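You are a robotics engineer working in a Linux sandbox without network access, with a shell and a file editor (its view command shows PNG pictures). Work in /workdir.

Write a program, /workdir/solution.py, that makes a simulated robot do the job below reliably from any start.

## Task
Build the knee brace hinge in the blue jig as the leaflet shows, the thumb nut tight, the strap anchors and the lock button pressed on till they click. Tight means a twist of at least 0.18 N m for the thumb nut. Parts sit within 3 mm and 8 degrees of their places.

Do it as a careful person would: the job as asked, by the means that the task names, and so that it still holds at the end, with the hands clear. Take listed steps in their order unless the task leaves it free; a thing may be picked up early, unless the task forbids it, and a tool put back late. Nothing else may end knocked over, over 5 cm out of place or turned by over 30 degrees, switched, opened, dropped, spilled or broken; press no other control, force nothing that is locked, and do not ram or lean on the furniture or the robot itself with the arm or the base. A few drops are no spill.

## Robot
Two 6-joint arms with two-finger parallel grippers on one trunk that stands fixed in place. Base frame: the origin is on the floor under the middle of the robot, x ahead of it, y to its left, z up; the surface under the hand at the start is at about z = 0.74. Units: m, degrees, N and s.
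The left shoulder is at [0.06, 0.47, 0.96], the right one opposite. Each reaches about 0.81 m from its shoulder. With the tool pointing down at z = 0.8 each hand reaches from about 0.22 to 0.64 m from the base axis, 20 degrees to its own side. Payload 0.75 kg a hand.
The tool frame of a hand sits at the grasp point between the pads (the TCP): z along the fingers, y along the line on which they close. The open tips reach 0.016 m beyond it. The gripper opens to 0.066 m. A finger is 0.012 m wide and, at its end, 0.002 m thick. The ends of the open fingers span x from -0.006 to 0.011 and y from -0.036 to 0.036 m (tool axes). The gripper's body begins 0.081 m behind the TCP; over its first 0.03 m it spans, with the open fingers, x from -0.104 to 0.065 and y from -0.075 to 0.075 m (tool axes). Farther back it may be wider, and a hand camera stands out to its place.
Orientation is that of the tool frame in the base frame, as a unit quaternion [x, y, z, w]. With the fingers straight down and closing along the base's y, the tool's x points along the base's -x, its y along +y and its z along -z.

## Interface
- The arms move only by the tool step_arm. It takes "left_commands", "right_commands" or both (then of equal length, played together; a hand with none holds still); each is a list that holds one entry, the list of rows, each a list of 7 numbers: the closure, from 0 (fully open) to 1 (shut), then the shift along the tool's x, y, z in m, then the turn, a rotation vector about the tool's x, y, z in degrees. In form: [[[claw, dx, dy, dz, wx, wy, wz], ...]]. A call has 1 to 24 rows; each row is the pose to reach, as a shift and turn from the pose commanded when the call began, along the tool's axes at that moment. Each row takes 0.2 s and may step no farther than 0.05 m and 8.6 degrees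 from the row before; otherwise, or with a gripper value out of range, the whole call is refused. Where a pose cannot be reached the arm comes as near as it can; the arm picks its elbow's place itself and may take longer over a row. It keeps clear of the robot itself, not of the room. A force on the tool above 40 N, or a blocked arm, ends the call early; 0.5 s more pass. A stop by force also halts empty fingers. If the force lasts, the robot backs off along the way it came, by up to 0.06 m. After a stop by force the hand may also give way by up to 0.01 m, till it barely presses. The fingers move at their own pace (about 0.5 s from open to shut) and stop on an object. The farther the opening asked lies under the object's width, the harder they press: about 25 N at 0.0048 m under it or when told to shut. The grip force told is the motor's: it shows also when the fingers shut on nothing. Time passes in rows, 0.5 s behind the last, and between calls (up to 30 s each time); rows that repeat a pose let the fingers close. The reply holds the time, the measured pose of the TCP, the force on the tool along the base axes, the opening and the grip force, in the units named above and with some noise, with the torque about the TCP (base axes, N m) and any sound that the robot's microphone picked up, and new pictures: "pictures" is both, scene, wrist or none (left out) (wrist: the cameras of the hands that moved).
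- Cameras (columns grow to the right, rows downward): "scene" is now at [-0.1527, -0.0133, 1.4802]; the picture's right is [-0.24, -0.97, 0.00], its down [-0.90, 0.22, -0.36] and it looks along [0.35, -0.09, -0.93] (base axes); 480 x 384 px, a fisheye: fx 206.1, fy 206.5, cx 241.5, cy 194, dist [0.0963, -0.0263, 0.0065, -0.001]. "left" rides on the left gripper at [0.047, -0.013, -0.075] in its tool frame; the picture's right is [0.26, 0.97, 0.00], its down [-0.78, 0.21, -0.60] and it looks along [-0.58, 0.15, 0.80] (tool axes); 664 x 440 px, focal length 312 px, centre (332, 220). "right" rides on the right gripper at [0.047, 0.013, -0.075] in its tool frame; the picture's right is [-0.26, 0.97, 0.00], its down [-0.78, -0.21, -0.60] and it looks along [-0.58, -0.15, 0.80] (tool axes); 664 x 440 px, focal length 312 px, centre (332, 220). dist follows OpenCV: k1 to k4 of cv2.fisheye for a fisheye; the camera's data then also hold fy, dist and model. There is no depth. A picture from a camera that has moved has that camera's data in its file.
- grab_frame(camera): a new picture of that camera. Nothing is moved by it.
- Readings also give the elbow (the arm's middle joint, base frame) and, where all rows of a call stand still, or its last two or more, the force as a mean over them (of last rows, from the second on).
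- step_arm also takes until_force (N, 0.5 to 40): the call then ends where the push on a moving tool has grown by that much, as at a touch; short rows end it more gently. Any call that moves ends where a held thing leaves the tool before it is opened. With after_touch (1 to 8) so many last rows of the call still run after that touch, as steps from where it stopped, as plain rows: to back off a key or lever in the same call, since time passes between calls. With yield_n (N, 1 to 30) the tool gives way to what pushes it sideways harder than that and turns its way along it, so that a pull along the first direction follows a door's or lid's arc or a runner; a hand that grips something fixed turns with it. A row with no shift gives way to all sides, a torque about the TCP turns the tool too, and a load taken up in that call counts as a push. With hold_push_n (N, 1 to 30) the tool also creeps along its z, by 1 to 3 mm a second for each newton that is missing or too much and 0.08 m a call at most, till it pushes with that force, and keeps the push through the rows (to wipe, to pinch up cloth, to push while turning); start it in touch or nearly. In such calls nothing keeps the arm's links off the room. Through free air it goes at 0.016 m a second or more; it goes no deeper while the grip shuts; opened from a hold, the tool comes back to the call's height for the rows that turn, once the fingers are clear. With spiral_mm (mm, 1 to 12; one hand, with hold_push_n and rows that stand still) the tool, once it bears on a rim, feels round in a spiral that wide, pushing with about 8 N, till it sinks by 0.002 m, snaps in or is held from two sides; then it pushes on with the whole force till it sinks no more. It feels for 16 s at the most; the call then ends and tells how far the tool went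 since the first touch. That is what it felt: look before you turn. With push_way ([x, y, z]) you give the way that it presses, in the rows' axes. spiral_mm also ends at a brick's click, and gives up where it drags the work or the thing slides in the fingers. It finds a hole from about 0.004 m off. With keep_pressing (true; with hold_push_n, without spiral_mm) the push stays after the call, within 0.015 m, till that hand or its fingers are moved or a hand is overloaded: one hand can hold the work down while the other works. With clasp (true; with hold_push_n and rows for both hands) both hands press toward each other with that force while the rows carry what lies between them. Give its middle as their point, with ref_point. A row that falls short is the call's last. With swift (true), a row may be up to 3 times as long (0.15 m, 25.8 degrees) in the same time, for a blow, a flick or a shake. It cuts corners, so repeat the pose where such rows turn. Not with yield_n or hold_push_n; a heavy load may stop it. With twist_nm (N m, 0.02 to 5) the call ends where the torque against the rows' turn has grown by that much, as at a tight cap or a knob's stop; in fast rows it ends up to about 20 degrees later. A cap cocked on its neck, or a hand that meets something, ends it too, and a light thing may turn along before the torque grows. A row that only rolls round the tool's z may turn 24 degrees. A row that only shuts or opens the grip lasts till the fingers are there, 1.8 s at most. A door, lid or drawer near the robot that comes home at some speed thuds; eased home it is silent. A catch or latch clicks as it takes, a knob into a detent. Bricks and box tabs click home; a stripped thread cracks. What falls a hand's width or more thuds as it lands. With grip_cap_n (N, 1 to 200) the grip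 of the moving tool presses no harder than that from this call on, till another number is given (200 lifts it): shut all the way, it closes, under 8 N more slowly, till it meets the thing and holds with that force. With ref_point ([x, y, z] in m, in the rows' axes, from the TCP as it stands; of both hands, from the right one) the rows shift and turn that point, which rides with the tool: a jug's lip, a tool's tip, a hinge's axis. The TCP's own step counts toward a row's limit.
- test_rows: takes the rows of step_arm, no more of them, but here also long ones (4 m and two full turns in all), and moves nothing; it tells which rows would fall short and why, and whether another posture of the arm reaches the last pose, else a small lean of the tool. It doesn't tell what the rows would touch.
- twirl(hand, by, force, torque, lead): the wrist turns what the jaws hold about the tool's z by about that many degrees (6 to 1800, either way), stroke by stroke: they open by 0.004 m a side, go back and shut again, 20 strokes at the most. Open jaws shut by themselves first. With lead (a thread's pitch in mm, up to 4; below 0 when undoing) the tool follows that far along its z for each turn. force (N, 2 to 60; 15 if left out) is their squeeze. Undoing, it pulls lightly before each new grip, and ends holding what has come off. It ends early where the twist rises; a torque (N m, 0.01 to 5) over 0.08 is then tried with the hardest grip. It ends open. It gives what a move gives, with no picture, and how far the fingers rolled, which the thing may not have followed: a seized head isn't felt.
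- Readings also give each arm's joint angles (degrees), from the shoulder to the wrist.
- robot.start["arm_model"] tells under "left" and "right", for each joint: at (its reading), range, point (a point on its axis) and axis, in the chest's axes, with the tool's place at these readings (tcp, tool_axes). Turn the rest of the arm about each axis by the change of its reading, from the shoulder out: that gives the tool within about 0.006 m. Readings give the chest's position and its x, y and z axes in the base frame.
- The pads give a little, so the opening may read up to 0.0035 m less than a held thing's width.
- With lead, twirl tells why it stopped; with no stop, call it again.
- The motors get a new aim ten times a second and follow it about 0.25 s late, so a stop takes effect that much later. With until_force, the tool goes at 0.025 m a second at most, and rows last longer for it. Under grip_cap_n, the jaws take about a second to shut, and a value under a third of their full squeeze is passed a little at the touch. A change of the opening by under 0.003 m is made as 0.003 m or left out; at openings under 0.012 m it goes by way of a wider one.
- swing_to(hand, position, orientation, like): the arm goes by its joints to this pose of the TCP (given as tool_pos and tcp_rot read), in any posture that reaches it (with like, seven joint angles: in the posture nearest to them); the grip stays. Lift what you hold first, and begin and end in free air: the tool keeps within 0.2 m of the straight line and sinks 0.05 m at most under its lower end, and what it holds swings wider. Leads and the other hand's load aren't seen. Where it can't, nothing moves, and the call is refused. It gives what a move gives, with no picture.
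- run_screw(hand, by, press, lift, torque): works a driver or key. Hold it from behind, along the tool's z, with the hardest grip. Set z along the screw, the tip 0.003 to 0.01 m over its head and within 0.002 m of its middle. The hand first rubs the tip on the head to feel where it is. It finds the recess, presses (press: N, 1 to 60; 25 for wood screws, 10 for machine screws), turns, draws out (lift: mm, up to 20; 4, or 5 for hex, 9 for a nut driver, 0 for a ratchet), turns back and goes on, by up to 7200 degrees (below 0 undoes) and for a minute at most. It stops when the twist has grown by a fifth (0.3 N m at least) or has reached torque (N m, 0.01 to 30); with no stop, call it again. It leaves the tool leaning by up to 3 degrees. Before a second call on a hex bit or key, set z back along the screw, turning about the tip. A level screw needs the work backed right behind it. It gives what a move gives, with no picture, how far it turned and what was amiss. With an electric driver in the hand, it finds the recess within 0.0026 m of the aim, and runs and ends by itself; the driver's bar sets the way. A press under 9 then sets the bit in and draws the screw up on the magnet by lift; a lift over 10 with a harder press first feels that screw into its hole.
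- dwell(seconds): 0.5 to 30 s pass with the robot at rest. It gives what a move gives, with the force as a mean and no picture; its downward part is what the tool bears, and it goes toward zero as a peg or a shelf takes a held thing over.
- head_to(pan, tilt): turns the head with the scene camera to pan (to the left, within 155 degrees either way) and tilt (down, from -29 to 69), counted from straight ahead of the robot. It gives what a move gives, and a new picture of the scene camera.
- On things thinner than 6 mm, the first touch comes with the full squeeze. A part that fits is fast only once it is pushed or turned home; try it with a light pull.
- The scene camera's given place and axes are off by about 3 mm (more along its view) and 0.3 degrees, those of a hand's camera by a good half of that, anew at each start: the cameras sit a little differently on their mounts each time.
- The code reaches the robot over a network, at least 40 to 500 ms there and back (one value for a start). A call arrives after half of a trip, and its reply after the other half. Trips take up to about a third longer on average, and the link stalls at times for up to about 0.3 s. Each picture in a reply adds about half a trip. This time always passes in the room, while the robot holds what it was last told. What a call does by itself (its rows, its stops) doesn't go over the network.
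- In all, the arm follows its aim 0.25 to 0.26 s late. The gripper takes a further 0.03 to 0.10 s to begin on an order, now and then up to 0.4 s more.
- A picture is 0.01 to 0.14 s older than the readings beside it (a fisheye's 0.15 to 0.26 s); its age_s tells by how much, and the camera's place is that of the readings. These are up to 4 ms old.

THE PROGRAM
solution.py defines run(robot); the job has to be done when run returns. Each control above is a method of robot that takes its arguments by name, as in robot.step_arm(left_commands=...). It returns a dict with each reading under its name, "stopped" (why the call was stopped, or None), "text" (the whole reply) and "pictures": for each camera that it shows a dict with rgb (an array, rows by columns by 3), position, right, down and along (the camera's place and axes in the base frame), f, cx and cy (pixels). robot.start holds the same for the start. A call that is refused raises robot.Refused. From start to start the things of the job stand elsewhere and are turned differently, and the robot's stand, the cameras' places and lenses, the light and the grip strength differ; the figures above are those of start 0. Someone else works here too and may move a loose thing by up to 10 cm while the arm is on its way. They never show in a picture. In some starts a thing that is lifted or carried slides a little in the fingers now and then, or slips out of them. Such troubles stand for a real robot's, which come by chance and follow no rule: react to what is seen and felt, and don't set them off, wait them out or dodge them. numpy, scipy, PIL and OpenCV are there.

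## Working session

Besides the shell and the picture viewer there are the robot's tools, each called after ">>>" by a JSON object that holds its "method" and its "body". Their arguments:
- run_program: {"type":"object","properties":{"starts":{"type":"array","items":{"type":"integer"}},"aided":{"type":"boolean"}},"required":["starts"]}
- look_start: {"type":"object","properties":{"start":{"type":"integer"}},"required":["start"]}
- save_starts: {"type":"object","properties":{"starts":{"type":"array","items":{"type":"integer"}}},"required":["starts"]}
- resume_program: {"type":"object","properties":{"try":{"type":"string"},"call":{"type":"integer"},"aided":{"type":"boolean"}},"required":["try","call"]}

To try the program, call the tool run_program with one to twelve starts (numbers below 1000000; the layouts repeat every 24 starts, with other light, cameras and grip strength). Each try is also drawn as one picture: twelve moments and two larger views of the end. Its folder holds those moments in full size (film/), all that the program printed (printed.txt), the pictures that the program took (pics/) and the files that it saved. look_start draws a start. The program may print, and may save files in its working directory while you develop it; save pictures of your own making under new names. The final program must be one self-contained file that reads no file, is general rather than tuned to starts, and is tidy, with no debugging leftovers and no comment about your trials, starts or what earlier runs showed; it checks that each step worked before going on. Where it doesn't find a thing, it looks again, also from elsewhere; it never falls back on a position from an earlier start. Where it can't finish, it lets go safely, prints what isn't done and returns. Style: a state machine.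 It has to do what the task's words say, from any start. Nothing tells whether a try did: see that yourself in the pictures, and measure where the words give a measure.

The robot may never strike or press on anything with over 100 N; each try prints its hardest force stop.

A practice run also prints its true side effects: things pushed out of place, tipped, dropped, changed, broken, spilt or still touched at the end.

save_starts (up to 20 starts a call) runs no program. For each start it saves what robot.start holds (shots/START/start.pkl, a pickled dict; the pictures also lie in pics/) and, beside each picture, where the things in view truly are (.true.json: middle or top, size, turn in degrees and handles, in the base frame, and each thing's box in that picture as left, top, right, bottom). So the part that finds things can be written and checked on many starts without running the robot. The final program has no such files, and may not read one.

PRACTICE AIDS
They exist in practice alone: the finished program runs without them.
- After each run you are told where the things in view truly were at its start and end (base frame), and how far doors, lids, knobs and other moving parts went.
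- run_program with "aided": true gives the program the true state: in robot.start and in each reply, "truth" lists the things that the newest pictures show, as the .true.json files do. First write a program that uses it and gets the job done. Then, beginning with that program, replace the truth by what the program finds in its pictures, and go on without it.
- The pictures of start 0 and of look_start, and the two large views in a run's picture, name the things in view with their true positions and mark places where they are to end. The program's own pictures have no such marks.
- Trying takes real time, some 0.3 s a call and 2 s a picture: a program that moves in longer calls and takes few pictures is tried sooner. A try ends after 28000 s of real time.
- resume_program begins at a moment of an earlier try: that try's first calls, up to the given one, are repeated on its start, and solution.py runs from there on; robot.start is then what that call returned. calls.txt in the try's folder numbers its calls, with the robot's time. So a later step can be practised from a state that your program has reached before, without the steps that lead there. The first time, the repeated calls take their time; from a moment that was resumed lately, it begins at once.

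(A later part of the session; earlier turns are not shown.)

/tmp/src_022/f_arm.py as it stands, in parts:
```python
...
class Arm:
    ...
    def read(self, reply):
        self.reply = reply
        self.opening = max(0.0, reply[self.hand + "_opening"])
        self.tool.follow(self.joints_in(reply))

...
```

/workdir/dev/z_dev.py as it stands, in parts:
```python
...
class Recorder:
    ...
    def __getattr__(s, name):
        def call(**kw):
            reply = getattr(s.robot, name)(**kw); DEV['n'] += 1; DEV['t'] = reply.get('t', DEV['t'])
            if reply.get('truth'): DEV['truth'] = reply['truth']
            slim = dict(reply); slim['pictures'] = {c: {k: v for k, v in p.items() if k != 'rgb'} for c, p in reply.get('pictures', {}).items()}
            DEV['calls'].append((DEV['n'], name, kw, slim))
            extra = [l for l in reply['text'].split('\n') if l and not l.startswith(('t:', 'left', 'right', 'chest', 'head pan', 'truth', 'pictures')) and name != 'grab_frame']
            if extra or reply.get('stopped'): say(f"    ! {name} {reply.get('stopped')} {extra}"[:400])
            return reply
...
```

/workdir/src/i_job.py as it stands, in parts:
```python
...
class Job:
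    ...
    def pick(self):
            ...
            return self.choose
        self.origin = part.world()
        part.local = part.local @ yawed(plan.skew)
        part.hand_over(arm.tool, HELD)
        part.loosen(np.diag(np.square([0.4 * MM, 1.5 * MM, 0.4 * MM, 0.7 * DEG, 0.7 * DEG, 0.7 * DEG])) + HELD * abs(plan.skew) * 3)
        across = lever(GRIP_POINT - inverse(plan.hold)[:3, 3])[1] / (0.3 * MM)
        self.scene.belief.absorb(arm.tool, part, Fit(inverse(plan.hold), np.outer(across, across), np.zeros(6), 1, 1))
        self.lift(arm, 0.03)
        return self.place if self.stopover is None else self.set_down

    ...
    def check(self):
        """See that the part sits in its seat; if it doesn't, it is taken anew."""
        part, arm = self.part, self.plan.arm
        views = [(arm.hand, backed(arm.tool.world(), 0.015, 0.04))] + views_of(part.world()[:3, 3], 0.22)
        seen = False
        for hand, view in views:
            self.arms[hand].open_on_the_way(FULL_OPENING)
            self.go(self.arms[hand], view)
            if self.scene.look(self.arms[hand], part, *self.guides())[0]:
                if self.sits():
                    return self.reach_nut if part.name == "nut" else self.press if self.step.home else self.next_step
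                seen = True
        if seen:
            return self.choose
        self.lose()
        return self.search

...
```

View /workdir/runs/023_start3/film.png

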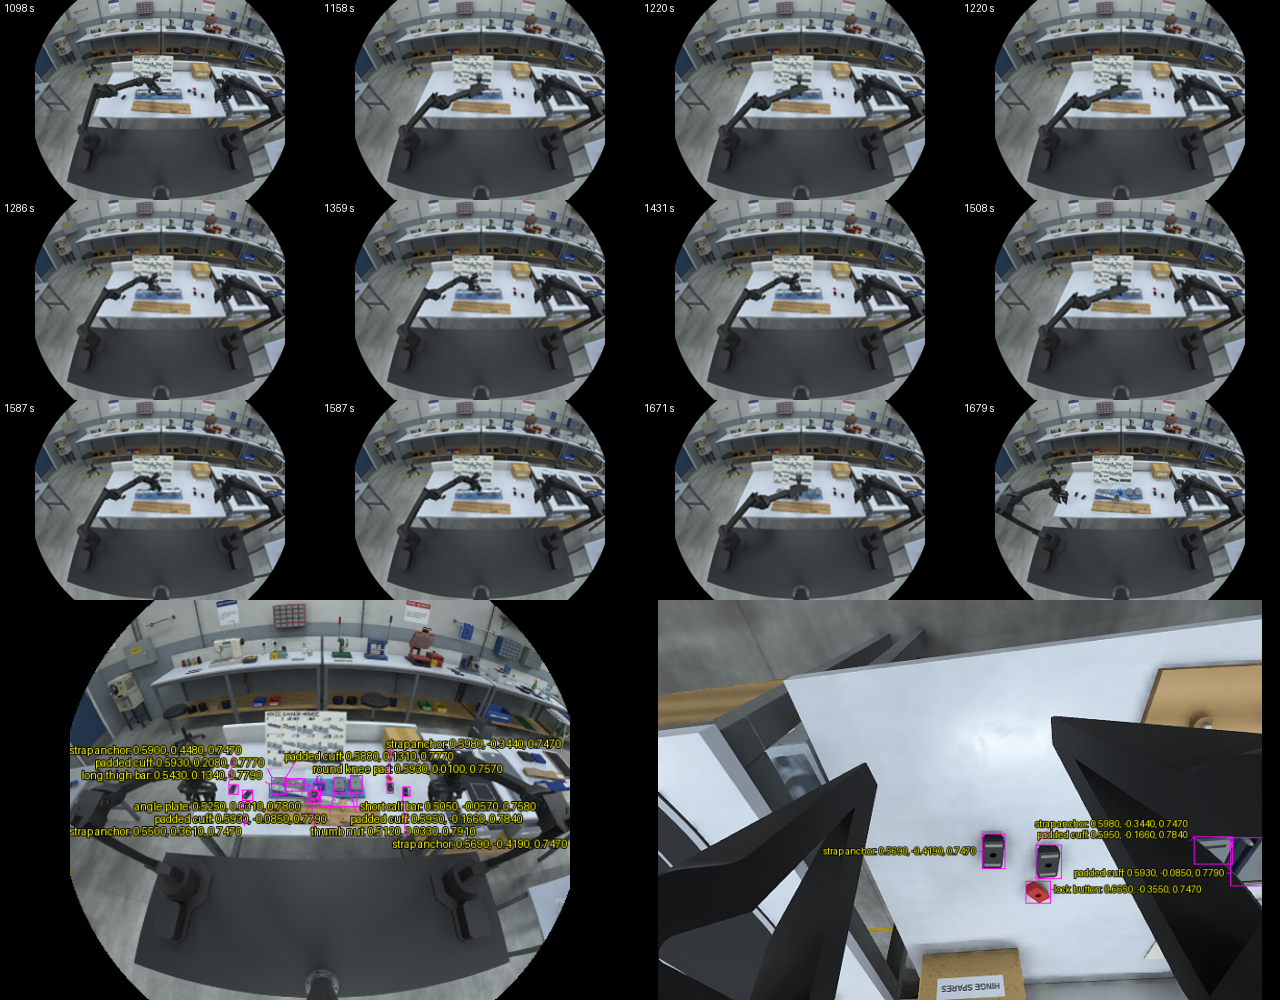

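```bash
cd /workdir && grep -v "  ? \| jig \| tray \|== screw" runs/023_start3/log.txt | cut -c1-200 | tail -n +124 | head -110
```

```text
[842 1410.2]   turned 80 stopped False twist 0.15: miss [-0.2 -0.2  1.2] [-0.  -0.   0.3] F [-2. -5.  2.] open 33.0
[844 1414.2]   left nut 0.78 n59 d [-0.1 -0.2  0.  -0.  -0.1 -8.4] s 1 | seen [594.3  16.4 793.3] true [0.592, 0.011] foot 0.793 yaw -17.0 tilt 0
[844 1414.2]   stroke 28 height -7.1: miss [ 0.6  0.7 -0.1] [-0.   0.1  0.1] F [-3.  4.  1.] open 47.9
[845 1420.6]   turned 80 stopped False twist 0.64: miss [ 3.3 -0.3  1.6] [ 0.1 -0.2  0.5] F [ 1. -1. -2.] open 34.0
[847 1424.4]   left nut 0.80 n60 d [-0.1 -0.2  0.1  0.1 -0.1 -8.4] s 1 | seen [594.3  16.2 793.4] true [0.592, 0.011] foot 0.793 yaw -46.0 tilt 0
[847 1424.4]   stroke 29 height -7.0: miss [-0.1  0.7  0.6] [-0.2 -0.   0.1] F [-4.  4.  0.] open 47.9
[848 1431.2]   turned 82 stopped False twist 0.27: miss [12.7 -7.6  8.2] [ 0.8 -1.2 -0.6] F [ 4. -2.  2.] open 30.3
[850 1435.1]   left nut 0.78 n59 d [-0.2 -0.5 -0.1  0.3 -0.2  2. ] s 1 | seen [594.1  15.8 793.3] true [0.591, 0.01] foot 0.793 yaw -45.0 tilt 0
[850 1435.1]   stroke 30 height -7.0: miss [ 0.   0.3 -0.2] [-0.1  0.   0.1] F [-3.  5.  1.] open 47.9
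[851 1441.4]   turned 79 stopped False twist 0.62: miss [1.1 0.1 0.6] [-0.3 -0.1  0.8] F [-2. -6.  1.] open 32.3
[853 1445.2]   left nut 0.82 n62 d [-0.1  0.3  0.1 -0.1 -0.1 -2.9] s 1 | seen [594.2  16.4 793.4] true [0.592, 0.011] foot 0.793 yaw -57.0 tilt 0
[853 1445.2]   stroke 31 height -7.0: miss [ 0.7  0.7 -0.1] [-0.   0.1  0.1] F [-3.  4.  2.] open 48.3
[854 1452.0]   turned 81 stopped False twist 0.17: miss [ 9.8 -4.4  6.4] [ 0.9 -0.7  0.1] F [ 4. -1.  0.] open 32.0
[856 1456.0]   left nut 0.74 n55 d [ 0.3 -0.2  0.  -0.1 -0.1 -6.9] s 1 | seen [594.5  16.1 793.4] true [0.592, 0.011] foot 0.793 yaw -57.0 tilt 0
[856 1456.0]   stroke 32 height -6.9: miss [-1.4  0.2  0.7] [0.  0.  0.2] F [-4.  4.  1.] open 47.9
[857 1462.4]   turned 81 stopped False twist 0.53: miss [10.  -5.3  6.2] [ 0.7 -0.7 -0. ] F [ 5. -2. -1.] open 32.3
[859 1466.3]   left nut 0.81 n60 d [ 0.  -0.3 -0.1 -0.1 -0.2 -2.4] s 0 | seen [594.4  15.8 793.4] true [0.592, 0.011] foot 0.793 yaw -58.0 tilt 0
[859 1466.3]   stroke 33 height -7.0: miss [-0.1  0.8 -0.3] [ 0. -0. -0.] F [-3.  4.  0.] open 48.3
[860 1472.6]   turned 81 stopped False twist 0.54: miss [ 9.4 -5.5  6.6] [ 0.8 -0.8  0.1] F [ 6. -0.  0.] open 32.0
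[862 1476.8]   left nut 0.84 n61 d [ 0.2  0.  -0.2  0.1  0.  10.2] s 2 | seen [594.6  15.9 793.2] true [0.592, 0.01] foot 0.793 yaw -59.0 tilt 0
[862 1476.8]   stroke 34 height -7.1: miss [ 0.1 -0.6  1.7] [-0.3 -0.1  0.1] F [-2.  4.  1.] open 47.9
[863 1483.2]   turned 81 stopped False twist 0.61: miss [ 9.6 -4.4  5.7] [ 0.4 -1.   0.4] F [ 6. -1.  1.] open 32.0
[865 1487.1]   left nut 0.74 n56 d [-0.4 -0.5  0.1 -0.1 -0.1  4. ] s 1 | seen [594.2  15.4 793.3] true [0.591, 0.01] foot 0.793 yaw -60.0 tilt 0
[865 1487.1]   stroke 35 height -7.1: miss [0.5 0.8 0.1] [-0.2  0.   0.1] F [-3.  5. -0.] open 47.9
[866 1493.6]   turned 81 stopped False twist 0.49: miss [ 9.2 -3.7  5.1] [ 0.6 -0.6  0.1] F [ 5. -0. -0.] open 32.0
[868 1497.6]   left nut 0.80 n60 d [-0.1  0.4  0.2 -0.   0.1  6.4] s 1 | seen [594.2  15.9 793.5] true [0.592, 0.01] foot 0.793 yaw -60.0 tilt 0
[868 1497.6]   stroke 36 height -6.9: miss [-0.8 -1.3  0.1] [ 0.2  0.1 -0. ] F [-5.  4.  1.] open 47.9
[869 1504.0]   turned 80 stopped False twist 0.36: miss [ 8.5 -4.2  7.5] [ 0.4 -0.6 -0.1] F [ 3. -2.  1.] open 32.0
[871 1507.8]   left nut 0.77 n63 d [ 0.  -0.1  0.2  0.1  0.3 -7. ] s 1 | seen [594.3  15.8 793.6] true [0.593, 0.01] foot 0.793 yaw -61.0 tilt 0
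[871 1507.8]   stroke 37 height -6.8: miss [-0.2  0.2  0.9] [-0.1 -0.1 -0.2] F [-4.  4.  2.] open 47.9
[872 1514.1]   turned 80 stopped False twist 0.61: miss [ 8.8 -4.   5.6] [ 0.5 -0.9  0.3] F [ 4. -1. -0.] open 32.0
[874 1518.1]   left nut 0.75 n58 d [ 0.1 -0.2 -0.  -0.2  0.   3.1] s 0 | seen [594.4  15.6 793.6] true [0.592, 0.01] foot 0.793 yaw -62.0 tilt 0
[874 1518.1]   stroke 38 height -6.8: miss [ 0.3 -0.3  0.2] [-0.1  0.1  0. ] F [-4.  5.  1.] open 47.9
[875 1524.3]   turned 80 stopped False twist 0.49: miss [ 8.3 -4.1  5.3] [ 0.5 -0.8  0.3] F [ 3. -1. -0.] open 32.0
[877 1528.3]   left nut 0.79 n61 d [-0.2  0.1  0.1  0.   0.   3.1] s 0 | seen [594.2  15.7 793.7] true [0.592, 0.01] foot 0.793 yaw -63.0 tilt 0
[877 1528.3]   stroke 39 height -6.7: miss [-0.5 -0.4 -0.9] [-0.   0.   0.3] F [-4.  5.  1.] open 47.9
[878 1534.6]   turned 81 stopped False twist 0.47: miss [ 8.3 -3.8  4.6] [ 0.7 -0.6 -0.1] F [ 5.  2. -1.] open 32.0
[880 1538.4]   left nut 0.77 n60 d [ 0.   0.5 -0.2  0.1 -0.  -9.3] s 2 | seen [594.3  16.2 793.4] true [0.592, 0.011] foot 0.793 yaw -64.0 tilt 0
[880 1538.4]   stroke 40 height -6.9: miss [ 0.9 -0.2  0.2] [-0.   0.1  0.1] F [-4.  5.  1.] open 47.9
[881 1545.1]     ! step_arm stopped in row 24 (left hand): the held thing left the tool; the commanded pose is now the measured one ['stopped in row 24 (left hand): the held thing left the tool; the c
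[881 1545.1]   turned 82 stopped True twist -0.06: miss [ 14.6 -11.7  13.9] [ 0.8 -1.4 -1.1] F [-1. -2.  2.] open 0.0
[883 1549.1]   left nut 0.68 n59 d [-1.3 -0.2 -0.2 -0.1  0.5  0.3] s 2 | seen [593.   15.9 793.3] true [0.592, 0.011] foot 0.793 yaw -64.0 tilt 0
[883 1549.1]   stroke 41 height -6.9: miss [ 1.3 -0.4  0.7] [-0.2  0.4 -0. ] F [-3.  3.  2.] open 47.6
[884 1555.6]     ! step_arm stopped in row 24 (left hand): the held thing left the tool; the commanded pose is now the measured one ['stopped in row 24 (left hand): the held thing left the tool; the c
[884 1555.6]   turned 83 stopped True twist 0.00: miss [15.  -8.9 18.6] [ 1.2 -1.9 -0.8] F [-2. -3.  0.] open 0.0
[886 1559.8]   left nut 0.76 n61 d [ 0.6 -0.1  0.5 -0.2 -0.1  4.3] s 1 | seen [594.2  15.9 793.9] true [0.592, 0.011] foot 0.793 yaw -64.0 tilt 0
[886 1559.8]   stroke 42 height -6.7: miss [-0.4  0.2  0.1] [-0.2 -0.1  0.1] F [-4.  5.  1.] open 47.9
[887 1566.0]   turned 82 stopped False twist 0.41: miss [ 8.8 -4.1  4.3] [ 0.8 -0.5 -0.2] F [ 6.  1. -0.] open 32.0
[889 1570.0]   left nut 0.86 n67 d [0.4 0.1 0.  0.1 0.  1. ] s 0 | seen [594.3  16.1 793.7] true [0.592, 0.011] foot 0.793 yaw -65.0 tilt 0
[889 1570.0]   stroke 43 height -6.6: miss [-0.4 -0.8 -0.1] [ 0.3  0.1 -0.2] F [-4.  5.  1.] open 47.9
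[890 1576.3]   turned 80 stopped False twist 0.09: miss [ 3.  -1.1  0.6] [ 0.3 -0.1  0.1] F [-1. -4.  0.] open 33.3
[892 1580.1]   left nut 0.75 n59 d [-1.2  0.2 -0.  -0.2  0.4 -1.2] s 3 | seen [593.1  16.2 793.7] true [0.592, 0.011] foot 0.793 yaw -66.0 tilt 0
[892 1580.1]   stroke 44 height -6.7: miss [2.3 0.3 0.1] [-0.2 -0.   0. ] F [-3.  4.  1.] open 48.3
[893 1587.2]     ! step_arm stopped in row 24 (left hand): the held thing left the tool; the commanded pose is now the measured one ['stopped in row 24 (left hand): the held thing left the tool; the c
[893 1587.2]   turned 82 stopped True twist 0.03: miss [15.7 -7.5 17.7] [ 1.3 -1.9 -0.5] F [ 2.  3. -1.] open 0.0
[895 1591.6]   left nut 0.76 n51 d [-2.7  0.7  3.1 -1.  -6.8 10.3] s 42 | seen [590.7  16.9 796.8] true [0.587, 0.011] foot 0.793 yaw -66.0 tilt 8
[895 1591.6]   stroke 45 height -3.7: miss [-0.4 -2.7 -2.2] [ 0.2  0.2 -0.8] F [-4.  4.  1.] open 47.9
[896 1597.3]     ! step_arm stopped in row 15 (left hand): the held thing left the tool; the commanded pose is now the measured one ['stopped in row 15 (left hand): the held thing left the tool; the c
[896 1597.3]   turned 82 stopped True twist -0.12: miss [ 17.1 -12.4  18.3] [ 1.1 -1.7 -1.1] F [-2. -3.  2.] open 0.0
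[898 1601.5]   left nut 0.67 n57 d [-0.2  1.   6.8 -1.2  3.  -8.2] s 80 | seen [591.2  17.7 803.5] true [0.588, 0.013] foot 0.801 yaw -67.0 tilt 5
[898 1601.5]   stroke 46 height 2.9: miss [ 2.1  0.8 -8.3] [-0.   0.   0.2] F [-3.  5.  1.] open 47.9
[899 1606.3]   turned 79 stopped False twist 0.27: miss [ 4.6 -7.7 -3.9] [-0.6  0.2  0. ] F [-2. -6.  0.] open 29.2
[901 1610.3]   left nut 0.12 n10 d [ 0.2  3.6  2.9 -2.8 -0.4 -9.2] s 38 | seen [591.5  21.1 806.2] true [0.572, 0.026] foot 0.798 yaw -73.0 tilt 6
[901 1610.3]   stroke 47 height 2.9: miss [3.3 3.  0.7] [-0.1 -0.2  0.7] F [-3.  5.  1.] open 47.9
[902 1615.0]   turned 81 stopped False twist 0.08: miss [ 2.1 -0.5  4.6] [ 0.2 -0.5  0.3] F [-3. -5.  3.] open 0.0
[904 1619.4]   left nut 0.09 n8 d [-0.1 -0.2 -1.   0.  -0.2  2.8] s 1 | seen [591.1  17.3 802.3] true [0.555, 0.028] foot 0.791 yaw -78.0 tilt 19
[904 1619.4]   stroke 48 height 2.9: miss [-2.2 -2.1 -0.1] [ 0.1 -0.1 -0. ] F [-4.  5.  0.] open 48.3
[905 1624.2]   turned 79 stopped False twist 0.03: miss [-2.5  1.1 -1.4] [-0.2  0.2  0.4] F [-3. -4.  2.] open 0.0
[907 1628.1]   left nut 0.10 n9 d [ 0.9 -0.8 -2.3  0.1  0.7 -4.7] s 5 | seen [592.1  16.7 801. ] true [0.544, 0.03] foot 0.785 yaw -82.0 tilt 30
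[907 1628.1]   stroke 49 height 2.9: miss [-2.4 -1.6 -0.2] [-0.1  0.1 -0.1] F [-4.  4.  0.] open 47.6
[908 1632.8]   turned 80 stopped False twist 0.03: miss [-2.   1.7  0.9] [ 0.4 -0.   0.2] F [-3. -4.  2.] open 0.0
[910 1636.6]   left nut 0.11 n9 d [-0.9  2.  -0.8 -1.4 -1.3 -0. ] s 8 | seen [590.4  19.5 802.5] true [0.512, 0.033] foot 0.772 yaw -80.0 tilt 25
[910 1636.6]   stroke 50 height 2.9: miss [-0.5 -1.2 -0.6] [ 0.3  0.1 -0.2] F [-3.  4.  1.] open 47.6
[911 1641.0]   turned 79 stopped False twist 0.07: miss [-1.7  1.5  0.9] [0.1 0.2 0.7] F [-3. -4.  1.] open 0.0
[913 1645.3]   left nut 0.12 n10 d [-1.1  1.1  0.2 -0.9 -1.2 -5. ] s 2 | seen [590.2  18.6 803.5] true [0.512, 0.033] foot 0.772 yaw -80.0 tilt 25
[913 1645.3]   stroke 51 height 2.9: miss [ 0.1  0.4 -0.1] [-0.1  0.  -0.1] F [-4.  4.  1.] open 47.6
[914 1649.8]   turned 80 stopped False twist 0.06: miss [-2.3  1.  -0.5] [0.3 0.1 0.2] F [-3. -4.  2.] open 0.0
[916 1653.8]   left nut 0.14 n12 d [ 0.5  0.8 -2.7 -0.3  0.9 17.3] s 5 | seen [591.7  18.3 800.6] true [0.512, 0.033] foot 0.772 yaw -80.0 tilt 25
[916 1653.8]   stroke 52 height 2.9: miss [ 0.1  0.2 -0.7] [0.1 0.3 0.2] F [-2.  3.  1.] open 48.3
[917 1658.3]   turned 80 stopped False twist 0.06: miss [-2.6  1.1  0.3] [ 0.3 -0.   0.3] F [-4. -5.  2.] open 0.0
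[919 1662.1]   left nut 0.14 n12 d [-0.7  0.9 -1.4 -0.3  0.  13.9] s 2 | seen [590.6  18.4 801.9] true [0.512, 0.033] foot 0.772 yaw -80.0 tilt 25
[919 1662.1]   stroke 53 height 2.9: miss [-1.2 -0.9  0.8] [-0.1 -0.1 -0.1] F [-4.  5.  0.] open 47.6
[920 1666.6]   turned 80 stopped False twist 0.13: miss [-2.7  3.   0.4] [0.2 0.1 0.7] F [-4. -5.  0.] open 0.0
[922 1670.9]   left nut 0.11 n10 d [ -0.3   0.7   0.    0.3  -0.2 -32.6] s 2 | seen [591.   18.2 803.3] true [0.512, 0.033] foot 0.772 yaw -80.0 tilt 25
[922 1670.9]   stroke 54 height 2.9: miss [-0.3  0.3  0.5] [ 0.1  0.1 -0.1] F [-5.  5.  1.] open 47.9
[923 1673.3] == give_up step 14 cpu 14 at 00:45:44
[923 1673.3] == withdraw step 14 cpu 14 at 00:45:44
[924 1678.7] == report step 14 cpu 14 at 00:45:51
```

```bash
cd /workdir
cat > dev/brief.py <<'EOF'
"""brief.py run : one line per step"""
import sys,re
for run in sys.argv[1:]:
    print('#',run)
    L=open(f'/workdir/runs/{run}/log.txt').read().splitlines()
    cur=None;out='';t0=0
    for l in L:
        m=re.match(r'\[\s*(\d+)\s+([\d.]+)\] (.*)',l)
        if not m: print(l); continue
        n,t,s=int(m[1]),float(m[2]),m[3]
        if s.startswith('== '):
            st=s.split()[1]; k=int(s.split()[3])
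            if k!=cur:
                if out: print(f'{cur:2d} {t-t0:4.0f}s',out)
                cur=k;out=f'@{n}';t0=t
            if st in('search','recover','set_down','give_up','report','withdraw','reach_nut','press'): out+=f' {st.upper()}@{n}'
        elif s.startswith('plan'): p=s.split(); i=p.index('cost'); out+=f' | {" ".join(p[1:i-1])} {p[i-1][0].upper()} t{p[i+3]} d{p[i+5]}'+(' relay' if 'True' in s else '')+' '
        elif s.startswith('  hover'): out+='h'
        elif s.startswith('  grasp'): out+='G'
        elif s.startswith('  entered'): out+='E'
        elif s.startswith('sits'): out+=' sits'+re.sub(r'\s+',' ',s[s.index('['):]).replace('tilt ','t').replace('turned ','y')
        elif s.startswith('    !'): out+=' !'+('force' if 'force' in s else 'left' if 'left the' in s else 'click' if 'click' in s else 'thud' if 'thud' in s else s[6:60])+f'@{n}'
        elif s.startswith('  turned'): out+='.'
        elif s.startswith('clicked'): out+=' '+s
    print(f'{cur:2d} {t-t0:4.0f}s',out)
EOF
python3 dev/brief.py 024_start0 024_start1 024_start2 024_start7 024_start5 024_start8 024_start4 024_start6 | cut -c1-420
```

```text
# 024_start0
 0   58s @0 | cuff L t15 d0.0  SEARCH@13 | cuff L t15 d0.0 hGhE sits[ 0.9 -0.3 0. ] t0.3 y0.3
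 1   36s @36 | cuff L t39 d0.0 hhGhE sits[0.8 0.6 0. ] t0.4 y0.1
 2   38s @62 | cuff R t43 d0.0 hGhE sits[ 0.8 -0.4 0.1] t0.3 y0.6
 3   34s @87 | cuff R t15 d0.0 hGhE sits[ 0.7 -0.4 -0. ] t0.4 y0.1
 4   39s @111 | pad L t43 d8.4 hGhE sits[ 0.2 -0.2 -0.1] t0.4 y0.0
 5   36s @136 | hub L t39 d0.0 hGhE sits[-0.5 0.3 -0.2] t0.3 y0.1
 6   35s @158 | washer L t39 d6.0 hhGhE sits[ 0.1 0.6 -0. ] t0.1 y0.0
 7  590s @184 | thigh bar L t27 d0.0 hGhhhhhEhhhhhEEEhhhEEEhhEEEhEEEhEEEhhhhhEEEhhEEE SET_DOWN@395h | thigh bar L t27 d0.0 hhGhhhEEEhhhhhEhhEEEhhhhhE SEARCH@530 SEARCH@539 GIVE_UP@575 WITHDRAW@575 REPORT@577
# 024_start1
 0   76s @0 | cuff L t15 d0.0 hGhE sits[ 0.3 -0.5 -0.1] t0.3 y0.3
 1   58s @50 | cuff L t15 d0.0 hG !left@62 RECOVER@62 SEARCH@64 | cuff L t39 d0.0 hhGhE sits[2. 0.1 0.1] t0.4 y0.0
 2   36s @92 | cuff R t43 d0.0 hGhE sits[ 0.8 -0.4 0.1] t0.3 y0.1
 3   34s @117 | cuff R t15 d0.0 hGhhE sits[0.4 0. 0.1] t0.5 y0.0
 4   34s @144 | pad L t43 d8.4 hGhE sits[0.6 0.1 0. ] t0.4 y0.0
 5  257s @166 | hub L t39 d0.0 hGhhEEEhhEEEhhEhEEEhhhEEEhhEhEhE SET_DOWN@321h | hub L t39 d0.0 hGhhhEEE sits[-0.5 0. -0.2] t0.2 y0.2
 6   36s @378 | washer L t39 d6.0 hGhhE sits[-0. 0.3 -0.1] t0.1 y0.0
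 7  226s @405 | thigh bar L t23 d0.0 hG !left@416 RECOVER@416 SEARCH@418 | thigh bar L t23 d0.0 hhhhhG | thigh bar L t23 d0.0 hhhhhG | thigh bar L t23 d0.0 hhhhhG | thigh bar L t23 d0.0 hhhhhG | thigh bar L t23 d0.0 hhhhhG | thigh bar L t23 d0.0 hhhhhG GIVE_UP@522 WITHDRAW@522 REPORT@523
# 024_start2
 0   66s @0 | cuff L t15 d0.0 hGhhE sits[ 0.5 -0.2 -0.2] t0.3 y0.3
 1   93s @37 | cuff L t19 d0.0 hG !left@48 RECOVER@48 SEARCH@50 | cuff L t19 d0.0 hhhGhhE sits[ 1.2 -0.4 0.1] t0.2 y0.0
 2   51s @96 | cuff R t39 d0.0 hGhhE sits[ 0.8 -0.4 0. ] t0.3 y0.3
 3   79s @125 | cuff R t15 d0.0 hhG !left@142 RECOVER@142 SEARCH@144 | cuff R t15 d0.0 hhGhE sits[ 1. 0.4 -0.1] t0.3 y0.3
 4   42s @177 | pad L t43 d8.4 hGhE sits[ 0.3 0.9 -0.1] t0.3 y0.0
 5   44s @200 | hub L t39 d0.0 hGhhE sits[-0.1 0.6 -0.1] t0.2 y0.2
 6   36s @224 | washer L t39 d6.0 hGhE sits[ 0.4 0.4 -0. ] t0.1 y0.0
 7  253s @246 | thigh bar L t23 d0.0 hGhhhhhEEEhhhhhE SEARCH@331 SEARCH@334 GIVE_UP@370 WITHDRAW@370 REPORT@372
# 024_start7
 0   80s @0 | cuff L t15 d0.0 hGhhE sits[ 0.4 0.2 -0. ] t0.3 y0.4
 1   35s @54 | cuff L t15 d0.0 hGhhE sits[ 1.6 -0.7 0.1] t0.2 y0.1
 2   38s @82 | cuff R t43 d0.0 hGhE sits[ 0.9 -0.1 0.1] t0.3 y0.6
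 3   91s @109 SEARCH@109 | cuff R t15 d0.0 hGhE sits[ 0.4 -0.4 -0.1] t0.3 y0.2
 4   59s @169 | pad L t51 d0.0 hG RECOVER@178 SEARCH@180 | pad L t39 d6.2 hGhE sits[ 0.6 0.1 -0. ] t0.4 y0.0
 5   32s @205 | hub L t43 d0.0 hGhE sits[-0.6 0.2 -0.1] t0.3 y0.1
 6   33s @227 | washer L t39 d5.9 hGhhE sits[-0.1 0.1 -0.1] t0.1 y0.0
 7  562s @253 | thigh bar L t23 d0.0 hGhEEEhhhEEEhhhhEEEhhhhEEEhhEEEhhEEEhhhEEEhhhhEEE SET_DOWN@486hhh | thigh bar L t23 d0.0 hhG | thigh bar L t23 d0.0 hhhhhG | thigh bar L t23 d0.0 hhhG | thigh bar L t23 d0.0 hhhhG | thigh bar L t23 d0.0 hhhG | thigh bar L t23 d0.0 hhG GIVE_UP@661 WITHDRAW@661 REPORT@662
# 024_start5
 0  100s @0 | cuff L t15 d0.0 hGhhE sits[ 0.7 -0.4 -0.1] t0.3 y0.3
 1   41s @54 | cuff L t39 d0.0 hGhE sits[1.5 0.5 0. ] t0.3 y0.1
 2  321s @79 | cuff R t39 d0.0 hGhhhhhE SEARCH@122 !force@124 RECOVER@124 !step_arm None ['stops so far: 1, the hardest at 43 N']@125 !step_arm None ['stops so far: 1, the hardest at 43 N']@126 !step_arm None ['stops so far: 1, the hardest at 43 N']@127 !step_arm None ['stops so far: 1, the hardest at 43 N']@129 !step_arm None ['stops so far: 1, the hardest at 43 N']@130 !step_arm None ['stops so far: 1, the hardest 
 3  245s @217 SEARCH@217 !step_arm None ['stops so far: 1, the hardest at 43 N']@218 !step_arm None ['stops so far: 1, the hardest at 43 N']@220 !step_arm None ['stops so far: 1, the hardest at 43 N']@222 !step_arm None ['stops so far: 1, the hardest at 43 N']@224 !step_arm None ['stops so far: 1, the hardest at 43 N']@226 !step_arm None ['stops so far: 1, the hardest at 43 N']@228 !step_arm None ['stops so far: 1, t
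# 024_start8
 0   90s @0 | cuff L t15 d0.0 hGhE sits[ 0.2 0.2 -0.1] t0.3 y0.5
 1  108s @50 SEARCH@50 | cuff L t15 d0.0 hGhE sits[ 1.5 -0.7 0.2] t0.2 y0.1
 2  508s @109 | cuff R t43 d0.0 hGhhhhhE SEARCH@151 !force@160 RECOVER@160 !step_arm None ['stops so far: 1, the hardest at 44 N']@161 !step_arm None ['stops so far: 1, the hardest at 44 N']@162 !step_arm None ['stops so far: 1, the hardest at 44 N']@163 !step_arm None ['stops so far: 1, the hardest at 44 N']@165 !step_arm None ['stops so far: 1, the hardest at 44 N']@166 !step_arm None ['stops so far: 1, the hardest
# 024_start4
 0   82s @0 | cuff L t15 d0.0 hGhE sits[ 0.3 0.2 -0.2] t0.3 y0.6
 1   40s @52 | cuff L t19 d0.0 hGhhE sits[ 0.9 -0.7 -0. ] t0.2 y0.1
 2   73s @84 | cuff R t43 d0.0 hG !force@99 RECOVER@99 !step_arm None ['stops so far: 1, the hardest at 42 N']@100 !step_arm None ['stops so far: 1, the hardest at 42 N']@101 !step_arm None ['stops so far: 1, the hardest at 42 N']@102 !step_arm None ['stops so far: 1, the hardest at 42 N']@103 !step_arm None ['stops so far: 1, the hardest at 42 N']@105h !step_arm None ['stops so far: 1, the hardest at 42 N']@107 !ste
 3  122s @135 SEARCH@135 !step_arm None ['stops so far: 1, the hardest at 42 N']@136 !step_arm None ['stops so far: 1, the hardest at 42 N']@138 !step_arm None ['stops so far: 1, the hardest at 42 N']@140 !step_arm None ['stops so far: 1, the hardest at 42 N']@142 !step_arm None ['stops so far: 1, the hardest at 42 N']@144 !step_arm None ['stops so far: 1, the hardest at 42 N']@146 !step_arm None ['stops so far: 1, t
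 4   38s @228 | pad L t43 d7.3  !step_arm None ['stops so far: 1, the hardest at 42 N']@229 !step_arm None ['stops so far: 1, the hardest at 42 N']@231h !step_arm None ['stops so far: 1, the hardest at 42 N']@233 !step_arm None ['stops so far: 1, the hardest at 42 N']@234G !step_arm None ['stops so far: 1, the hardest at 42 N']@235 !step_arm None ['stops so far: 1, the hardest at 42 N']@236 !step_arm None ['stops so 
 5   40s @253 | hub L t43 d0.0  !step_arm None ['stops so far: 1, the hardest at 42 N']@254 !step_arm None ['stops so far: 1, the hardest at 42 N']@255 !step_arm None ['stops so far: 1, the hardest at 42 N']@257h !step_arm None ['stops so far: 1, the hardest at 42 N']@259 !step_arm None ['stops so far: 1, the hardest at 42 N']@260G !step_arm None ['stops so far: 1, the hardest at 42 N']@261 !step_arm None ['stops so 
 6   32s @276 | washer L t39 d6.0  !step_arm None ['stops so far: 1, the hardest at 42 N']@277 !step_arm None ['stops so far: 1, the hardest at 42 N']@279h !step_arm None ['stops so far: 1, the hardest at 42 N']@281 !step_arm None ['stops so far: 1, the hardest at 42 N']@282 !step_arm None ['stops so far: 1, the hardest at 42 N']@283G !step_arm None ['stops so far: 1, the hardest at 42 N']@284 !step_arm None ['stops 
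 7  251s @298 | thigh bar L t23 d0.0  !step_arm None ['stops so far: 1, the hardest at 42 N']@299 !step_arm None ['stops so far: 1, the hardest at 42 N']@301h !step_arm None ['stops so far: 1, the hardest at 42 N']@303 !step_arm None ['stops so far: 1, the hardest at 42 N']@304 !step_arm None ['stops so far: 1, the hardest at 42 N']@305 !step_arm None ['stops so far: 1, the hardest at 42 N']@306 !step_arm None ['stop
 8   67s @478 | washer L t39 d5.9  !step_arm stopped in row 20 (left hand): the arm was bl@479 RECOVER@479 !step_arm None ['stops so far: 2, the hardest at 42 N']@480 !step_arm None ['stops so far: 2, the hardest at 42 N']@481 | washer L t39 d5.9  !step_arm None ['stops so far: 2, the hardest at 42 N']@482 !step_arm None ['stops so far: 2, the hardest at 42 N']@484h !step_arm None ['stops so far: 2, the hardest at 42
 9   46s @527 | calf bar R t39 d1.8  !step_arm None ['stops so far: 2, the hardest at 42 N']@528 !step_arm None ['stops so far: 2, the hardest at 42 N']@529 !step_arm None ['stops so far: 2, the hardest at 42 N']@530 !step_arm None ['stops so far: 2, the hardest at 42 N']@532h !step_arm None ['stops so far: 2, the hardest at 42 N']@534 !step_arm None ['stops so far: 2, the hardest at 42 N']@535G !step_arm None ['stop
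10   38s @557 | washer L t39 d6.9  !step_arm None ['stops so far: 2, the hardest at 42 N']@558 !step_arm None ['stops so far: 2, the hardest at 42 N']@559 !step_arm None ['stops so far: 2, the hardest at 42 N']@561h !step_arm None ['stops so far: 2, the hardest at 42 N']@563 !step_arm None ['stops so far: 2, the hardest at 42 N']@564 !step_arm None ['stops so far: 2, the hardest at 42 N']@565G !step_arm None ['stops 
11   51s @580 | plate R t47 d0.0  !step_arm None ['stops so far: 2, the hardest at 42 N']@581 !step_arm None ['stops so far: 2, the hardest at 42 N']@582 !step_arm None ['stops so far: 2, the hardest at 42 N']@584h !step_arm None ['stops so far: 2, the hardest at 42 N']@586 !step_arm None ['stops so far: 2, the hardest at 42 N']@587 !step_arm None ['stops so far: 2, the hardest at 42 N']@588 !step_arm None ['stops so
12   46s @615 | green pin L t31 d1.2  !step_arm None ['stops so far: 2, the hardest at 42 N']@616 !step_arm None ['stops so far: 2, the hardest at 42 N']@617 !step_arm None ['stops so far: 2, the hardest at 42 N']@619h !step_arm None ['stops so far: 2, the hardest at 42 N']@621 !step_arm None ['stops so far: 2, the hardest at 42 N']@622 !step_arm None ['stops so far: 2, the hardest at 42 N']@623G !step_arm None ['sto
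13   29s @646 | red pin L t39 d2.0  !step_arm None ['stops so far: 2, the hardest at 42 N']@647 !step_arm None ['stops so far: 2, the hardest at 42 N']@649h !step_arm None ['stops so far: 2, the hardest at 42 N']@651 !step_arm None ['stops so far: 2, the hardest at 42 N']@652G !step_arm None ['stops so far: 2, the hardest at 42 N']@653 !step_arm None ['stops so far: 2, the hardest at 42 N']@654 !step_arm None ['stops
14  585s @667 | nut R t43 d0.0  !step_arm None ['stops so far: 2, the hardest at 42 N']@668 !step_arm None ['stops so far: 2, the hardest at 42 N']@670h !step_arm None ['stops so far: 2, the hardest at 42 N']@672 !step_arm None ['stops so far: 2, the hardest at 42 N']@673 !step_arm None ['stops so far: 2, the hardest at 42 N']@674G !step_arm None ['stops so far: 2, the hardest at 42 N']@675 !step_arm None ['stops so 
# 024_start6
 0   98s @0 | cuff L t15 d0.0 hGhhE sits[ 0.3 -0.3 -0.2] t0.3 y0.2
 1   73s @53 | cuff L t39 d0.0 hGhhhh !force@76 RECOVER@76 !step_arm None ['stops so far: 1, the hardest at 40 N']@77 !step_arm None ['stops so far: 1, the hardest at 40 N']@78 !step_arm None ['stops so far: 1, the hardest at 40 N']@79 !step_arm None ['stops so far: 1, the hardest at 40 N']@81h !step_arm None ['stops so far: 1, the hardest at 40 N']@83 !step_arm None ['stops so far: 1, the hardest at 40 N']@84 !step_
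 2  493s @94 | cuff R t39 d0.0  !step_arm None ['stops so far: 1, the hardest at 40 N']@95 !step_arm None ['stops so far: 1, the hardest at 40 N']@97h !step_arm None ['stops so far: 1, the hardest at 40 N']@99 !step_arm None ['stops so far: 1, the hardest at 40 N']@100 !step_arm None ['stops so far: 1, the hardest at 40 N']@101 !step_arm None ['stops so far: 1, the hardest at 40 N']@102G !step_arm None ['stops so far
 3  112s @375 SEARCH@375 !step_arm None ['stops so far: 4, the hardest at 44 N']@376 !step_arm None ['stops so far: 4, the hardest at 44 N']@378 !step_arm None ['stops so far: 4, the hardest at 44 N']@380 !step_arm None ['stops so far: 4, the hardest at 44 N']@382 !step_arm None ['stops so far: 4, the hardest at 44 N']@384 !step_arm None ['stops so far: 4, the hardest at 44 N']@386 !step_arm None ['stops so far: 4, t
 4   39s @436 | pad L t43 d7.0  !step_arm None ['stops so far: 4, the hardest at 44 N']@437 !step_arm None ['stops so far: 4, the hardest at 44 N']@439h !step_arm None ['stops so far: 4, the hardest at 44 N']@441 !step_arm None ['stops so far: 4, the hardest at 44 N']@442G !step_arm None ['stops so far: 4, the hardest at 44 N']@443 !step_arm None ['stops so far: 4, the hardest at 44 N']@444 !step_arm None ['stops so 
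 5  111s @458 | hub L t39 d0.0  !step_arm None ['stops so far: 4, the hardest at 44 N']@459 !step_arm None ['stops so far: 4, the hardest at 44 N']@460 !step_arm None ['stops so far: 4, the hardest at 44 N']@462h !step_arm None ['stops so far: 4, the hardest at 44 N']@464 !step_arm None ['stops so far: 4, the hardest at 44 N']@465 !step_arm None ['stops so far: 4, the hardest at 44 N']@466G !step_arm None ['stops so 
 6   57s @525 | washer L t39 d6.0  !step_arm None ['stops so far: 4, the hardest at 44 N']@526 !step_arm None ['stops so far: 4, the hardest at 44 N']@528h !step_arm None ['stops so far: 4, the hardest at 44 N']@530 !step_arm None ['stops so far: 4, the hardest at 44 N']@531G !step_arm None ['stops so far: 4, the hardest at 44 N']@532 !step_arm None ['stops so far: 4, the hardest at 44 N']@533 !step_arm None ['stops 
 7  466s @562 | thigh bar L t27 d0.0  !step_arm None ['stops so far: 4, the hardest at 44 N']@563 !step_arm None ['stops so far: 4, the hardest at 44 N']@565h !step_arm None ['stops so far: 4, the hardest at 44 N']@567 !step_arm None ['stops so far: 4, the hardest at 44 N']@568 !step_arm None ['stops so far: 4, the hardest at 44 N']@569 !step_arm None ['stops so far: 4, the hardest at 44 N']@570G !step_arm None ['sto
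 8   64s @848 | washer L t39 d5.4  !step_arm None ['stops so far: 4, the hardest at 44 N']@849 !step_arm None ['stops so far: 4, the hardest at 44 N']@851h !step_arm None ['stops so far: 4, the hardest at 44 N']@853h !step_arm None ['stops so far: 4, the hardest at 44 N']@854 !step_arm None ['stops so far: 4, the hardest at 44 N']@855h !step_arm None ['stops so far: 4, the hardest at 44 N']@857 !step_arm None ['stops
 9   54s @888 | calf bar R t31 d4.7  !step_arm None ['stops so far: 4, the hardest at 44 N']@889 !step_arm None ['stops so far: 4, the hardest at 44 N']@890 !step_arm None ['stops so far: 4, the hardest at 44 N']@892h !step_arm None ['stops so far: 4, the hardest at 44 N']@894 !step_arm None ['stops so far: 4, the hardest at 44 N']@895 !step_arm None ['stops so far: 4, the hardest at 44 N']@896 !step_arm None ['stops
10   94s @919 | washer L t39 d5.4  !step_arm None ['stops so far: 4, the hardest at 44 N']@920 !step_arm None ['stops so far: 4, the hardest at 44 N']@921 !step_arm None ['stops so far: 4, the hardest at 44 N']@923h !step_arm None ['stops so far: 4, the hardest at 44 N']@925 !step_arm None ['stops so far: 4, the hardest at 44 N']@926G !step_arm None ['stops so far: 4, the hardest at 44 N']@927 !step_arm None ['stops 
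11   45s @978 | plate R t47 d0.0  !step_arm None ['stops so far: 4, the hardest at 44 N']@979 !step_arm None ['stops so far: 4, the hardest at 44 N']@980 !step_arm None ['stops so far: 4, the hardest at 44 N']@982h !step_arm None ['stops so far: 4, the hardest at 44 N']@984 !step_arm None ['stops so far: 4, the hardest at 44 N']@985 !step_arm None ['stops so far: 4, the hardest at 44 N']@986 !step_arm None ['stops so
12   48s @1003 | green pin L t35 d1.2  !step_arm None ['stops so far: 4, the hardest at 44 N']@1004 !step_arm None ['stops so far: 4, the hardest at 44 N']@1005 !step_arm None ['stops so far: 4, the hardest at 44 N']@1007h !step_arm None ['stops so far: 4, the hardest at 44 N']@1009 !step_arm None ['stops so far: 4, the hardest at 44 N']@1010G !step_arm None ['stops so far: 4, the hardest at 44 N']@1011 !step_arm Non
13   38s @1030 | red pin L t39 d2.0  !step_arm None ['stops so far: 4, the hardest at 44 N']@1031 !step_arm None ['stops so far: 4, the hardest at 44 N']@1033h !step_arm None ['stops so far: 4, the hardest at 44 N']@1035 !step_arm None ['stops so far: 4, the hardest at 44 N']@1036 !step_arm None ['stops so far: 4, the hardest at 44 N']@1037G !step_arm None ['stops so far: 4, the hardest at 44 N']@1038 !step_arm None 
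14   83s @1055 | nut R t43 d0.0  !step_arm None ['stops so far: 4, the hardest at 44 N']@1056 !step_arm None ['stops so far: 4, the hardest at 44 N']@1057 SEARCH@1058 !step_arm None ['stops so far: 4, the hardest at 44 N']@1059 | nut R t43 d0.0  !step_arm None ['stops so far: 4, the hardest at 44 N']@1061 SEARCH@1062 !step_arm None ['stops so far: 4, the hardest at 44 N']@1063 | nut R t43 d0.0  !step_arm None ['stops
```

```bash
cd /workdir && sed -i "s/    L=open(f'\/workdir\/runs\/{run}\/log.txt').read().splitlines()/    L=[l for l in open(f'\/workdir\/runs\/{run}\/log.txt').read().splitlines() if \"None ['stops so far\" not in l]/" dev/brief.py && sed -i "s/'truth', 'pictures'))/'truth', 'pictures', 'stops so far'))/" dev/z_dev.py && cat > dev/lg.sh <<'EOF'
#!/bin/bash
# lg.sh run from to [width]: log lines between two call numbers
awk -v a=$2 -v b=$3 '{n=substr($0,2); sub(/^ +/,"",n); n=n+0; if(n>=a&&n<=b) print}' /workdir/runs/$1/log.txt | grep -v "  ? \| jig \| tray \|None \['stops so" | sed 's/  */ /g' | cut -c1-${4:-190}
EOF
chmod +x dev/lg.sh; python3 dev/brief.py 024_start5 024_start8 024_start4 024_start6 | cut -c1-330
```

```text
# 024_start5
 0  100s @0 | cuff L t15 d0.0 hGhhE sits[ 0.7 -0.4 -0.1] t0.3 y0.3
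 1   41s @54 | cuff L t39 d0.0 hGhE sits[1.5 0.5 0. ] t0.3 y0.1
 2  321s @79 | cuff R t39 d0.0 hGhhhhhE SEARCH@122 !force@124 RECOVER@124 SEARCH@140 | cuff R t43 d0.0 hhhhhGhE sits[ 1.4 -0. 0.1] t0.5 y0.1
 3  245s @217 SEARCH@217 | cuff R t15 d0.0  SEARCH@251 | cuff R t15 d0.0  SEARCH@289 GIVE_UP@329 WITHDRAW@329 REPORT@331
# 024_start8
 0   90s @0 | cuff L t15 d0.0 hGhE sits[ 0.2 0.2 -0.1] t0.3 y0.5
 1  108s @50 SEARCH@50 | cuff L t15 d0.0 hGhE sits[ 1.5 -0.7 0.2] t0.2 y0.1
 2  508s @109 | cuff R t43 d0.0 hGhhhhhE SEARCH@151 !force@160 RECOVER@160 SEARCH@176 SEARCH@192 | cuff R t39 d0.0 hhhhhG | cuff R t39 d0.0 hhhhhG | cuff R t39 d0.0 hhhhhG | cuff R t39 d0.0 hhhhhG | cuff R t39 d0.0 hhhhhG GIVE_UP@314 WITHDRAW@314 REPORT@315
# 024_start4
 0   82s @0 | cuff L t15 d0.0 hGhE sits[ 0.3 0.2 -0.2] t0.3 y0.6
 1   40s @52 | cuff L t19 d0.0 hGhhE sits[ 0.9 -0.7 -0. ] t0.2 y0.1
 2   73s @84 | cuff R t43 d0.0 hG !force@99 RECOVER@99hEhhE sits[ 0.6 -0.3 0. ] t0.4 y0.1
 3  122s @135 SEARCH@135 | cuff R t15 d0.0 hhhGhhhhhEhhhE sits[1.6 0.8 0. ] t0.4 y0.1
 4   38s @228 | pad L t43 d7.3 hGhhE sits[ 0. -0.3 -0.2] t0.3 y0.0
 5   40s @253 | hub L t43 d0.0 hGhE sits[ 0.4 0.9 -0.1] t0.0 y0.4
 6   32s @276 | washer L t39 d6.0 hGhE sits[0.1 0.5 0. ] t0.1 y0.0
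 7  251s @298 | thigh bar L t23 d0.0 hG !left@309 RECOVER@309 SEARCH@311 | thigh bar L t23 d0.0 hhGhEEEhEEEhhhhhEEEhhhhhEEEhhhhhEEE sits[ 0.5 -0.1 -0.2] t0.1 y0.1
 8   67s @478 | washer L t39 d5.9  !step_arm stopped in row 20 (left hand): the arm was bl@479 RECOVER@479 | washer L t39 d5.9 hGhhEhhhE sits[-0.1 0.2 -0.2] t0.1 y0.0
 9   46s @527 | calf bar R t39 d1.8 hGhhhE sits[0. 0.2 0.7] t0.4 y0.2
10   38s @557 | washer L t39 d6.9 hGhE sits[0.2 0. 0.4] t0.1 y0.0
11   51s @580 | plate R t47 d0.0 hGhhhhE sits[-0.2 -0.2 -0.2] t0.1 y0.1
12   46s @615 | green pin L t31 d1.2 hGhhhE sits[-0.2 -0.3 -0.1] t0.0 y0.0
13   29s @646 | red pin L t39 d2.0 hGhE sits[ 0.2 0.2 -0.2] t0.1 y0.0
14  585s @667 | nut R t43 d0.0 hGhhhE sits[ 0.1 -0.2 -0.1] t0.1 y0.0 REACH_NUT@699h............................... !step_arm stopped in row 8 (left hand): the torque grew@800. !left@803...................... GIVE_UP@869 WITHDRAW@869 REPORT@870
# 024_start6
 0   98s @0 | cuff L t15 d0.0 hGhhE sits[ 0.3 -0.3 -0.2] t0.3 y0.2
 1   73s @53 | cuff L t39 d0.0 hGhhhh !force@76 RECOVER@76hhE sits[ 0.4 -0.4 0. ] t0.3 y0.1
 2  493s @94 | cuff R t39 d0.0 hGhhhhhEhhhhhEhhhhhE !step_arm stopped in row 11 (right hand): the arm was b@161 RECOVER@161hhhhhEhhhhhEhhhhhEhhhhhEhhhhhEhhhhhEhhhhhEhhhhhE SET_DOWN@292h !force@299 RECOVER@299 SET_DOWN@301h | cuff R t39 d0.0 hGhhhhhEhhhhhE !force@358 RECOVER@358hE sits[ 1.7 -0.1 0. ] t0.5 y1.0
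 3  112s @375 SEARCH@375 | cuff R t15 d0.0 hGhE sits[ 0.6 -0.3 -0.2] t0.3 y0.4
 4   39s @436 | pad L t43 d7.0 hGhE sits[ 0.1 -0.3 -0.1] t0.3 y0.0
 5  111s @458 | hub L t39 d0.0 hGhEEEhhEhEhhE sits[-0.1 0.5 -0.2] t0.2 y1.4
 6   57s @525 | washer L t39 d6.0 hGhhhhhE sits[-0.1 -0. 0.2] t0.1 y0.0
 7  466s @562 | thigh bar L t27 d0.0 hGhhEEEhhhEhhEEEhhhhhEEEhhhhhEEEhhhhhEEEhhhhhEEEhhhhhE SET_DOWN@770h | thigh bar L t27 d0.0 hGhEhhhEhhhhhEEE sits[ 0.2 -0. -0.5] t0.1 y0.2
 8   64s @848 | washer L t39 d5.4 hhhGhEhhhE sits[0.1 0.3 0.2] t0.1 y0.0
 9   54s @888 | calf bar R t31 d4.7 hhGhE sits[ 0.3 0.4 -0.6] t0.0 y0.1
10   94s @919 | washer L t39 d5.4 hGhhhhhEhhhE sits[0.3 0.1 0.3] t0.1 y0.0
11   45s @978 | plate R t47 d0.0 hGhE sits[-0.3 0.2 -0.2] t0.2 y0.8
12   48s @1003 | green pin L t35 d1.2 hGhhE sits[-0.2 -0.1 -0.2] t0.1 y0.0
13   38s @1030 | red pin L t39 d2.0 hGhE sits[0.3 0.1 0.2] t0.2 y0.0
14   83s @1055 | nut R t43 d0.0  SEARCH@1058 | nut R t43 d0.0  SEARCH@1062 | nut R t43 d0.0  SEARCH@1066 | nut R t43 d0.0  SEARCH@1070 | nut R t43 d0.0  SEARCH@1074 | nut R t43 d0.0  SEARCH@1078 | nut R t43 d0.0  SEARCH@1082 GIVE_UP@1084 WITHDRAW@1084 REPORT@1085
```

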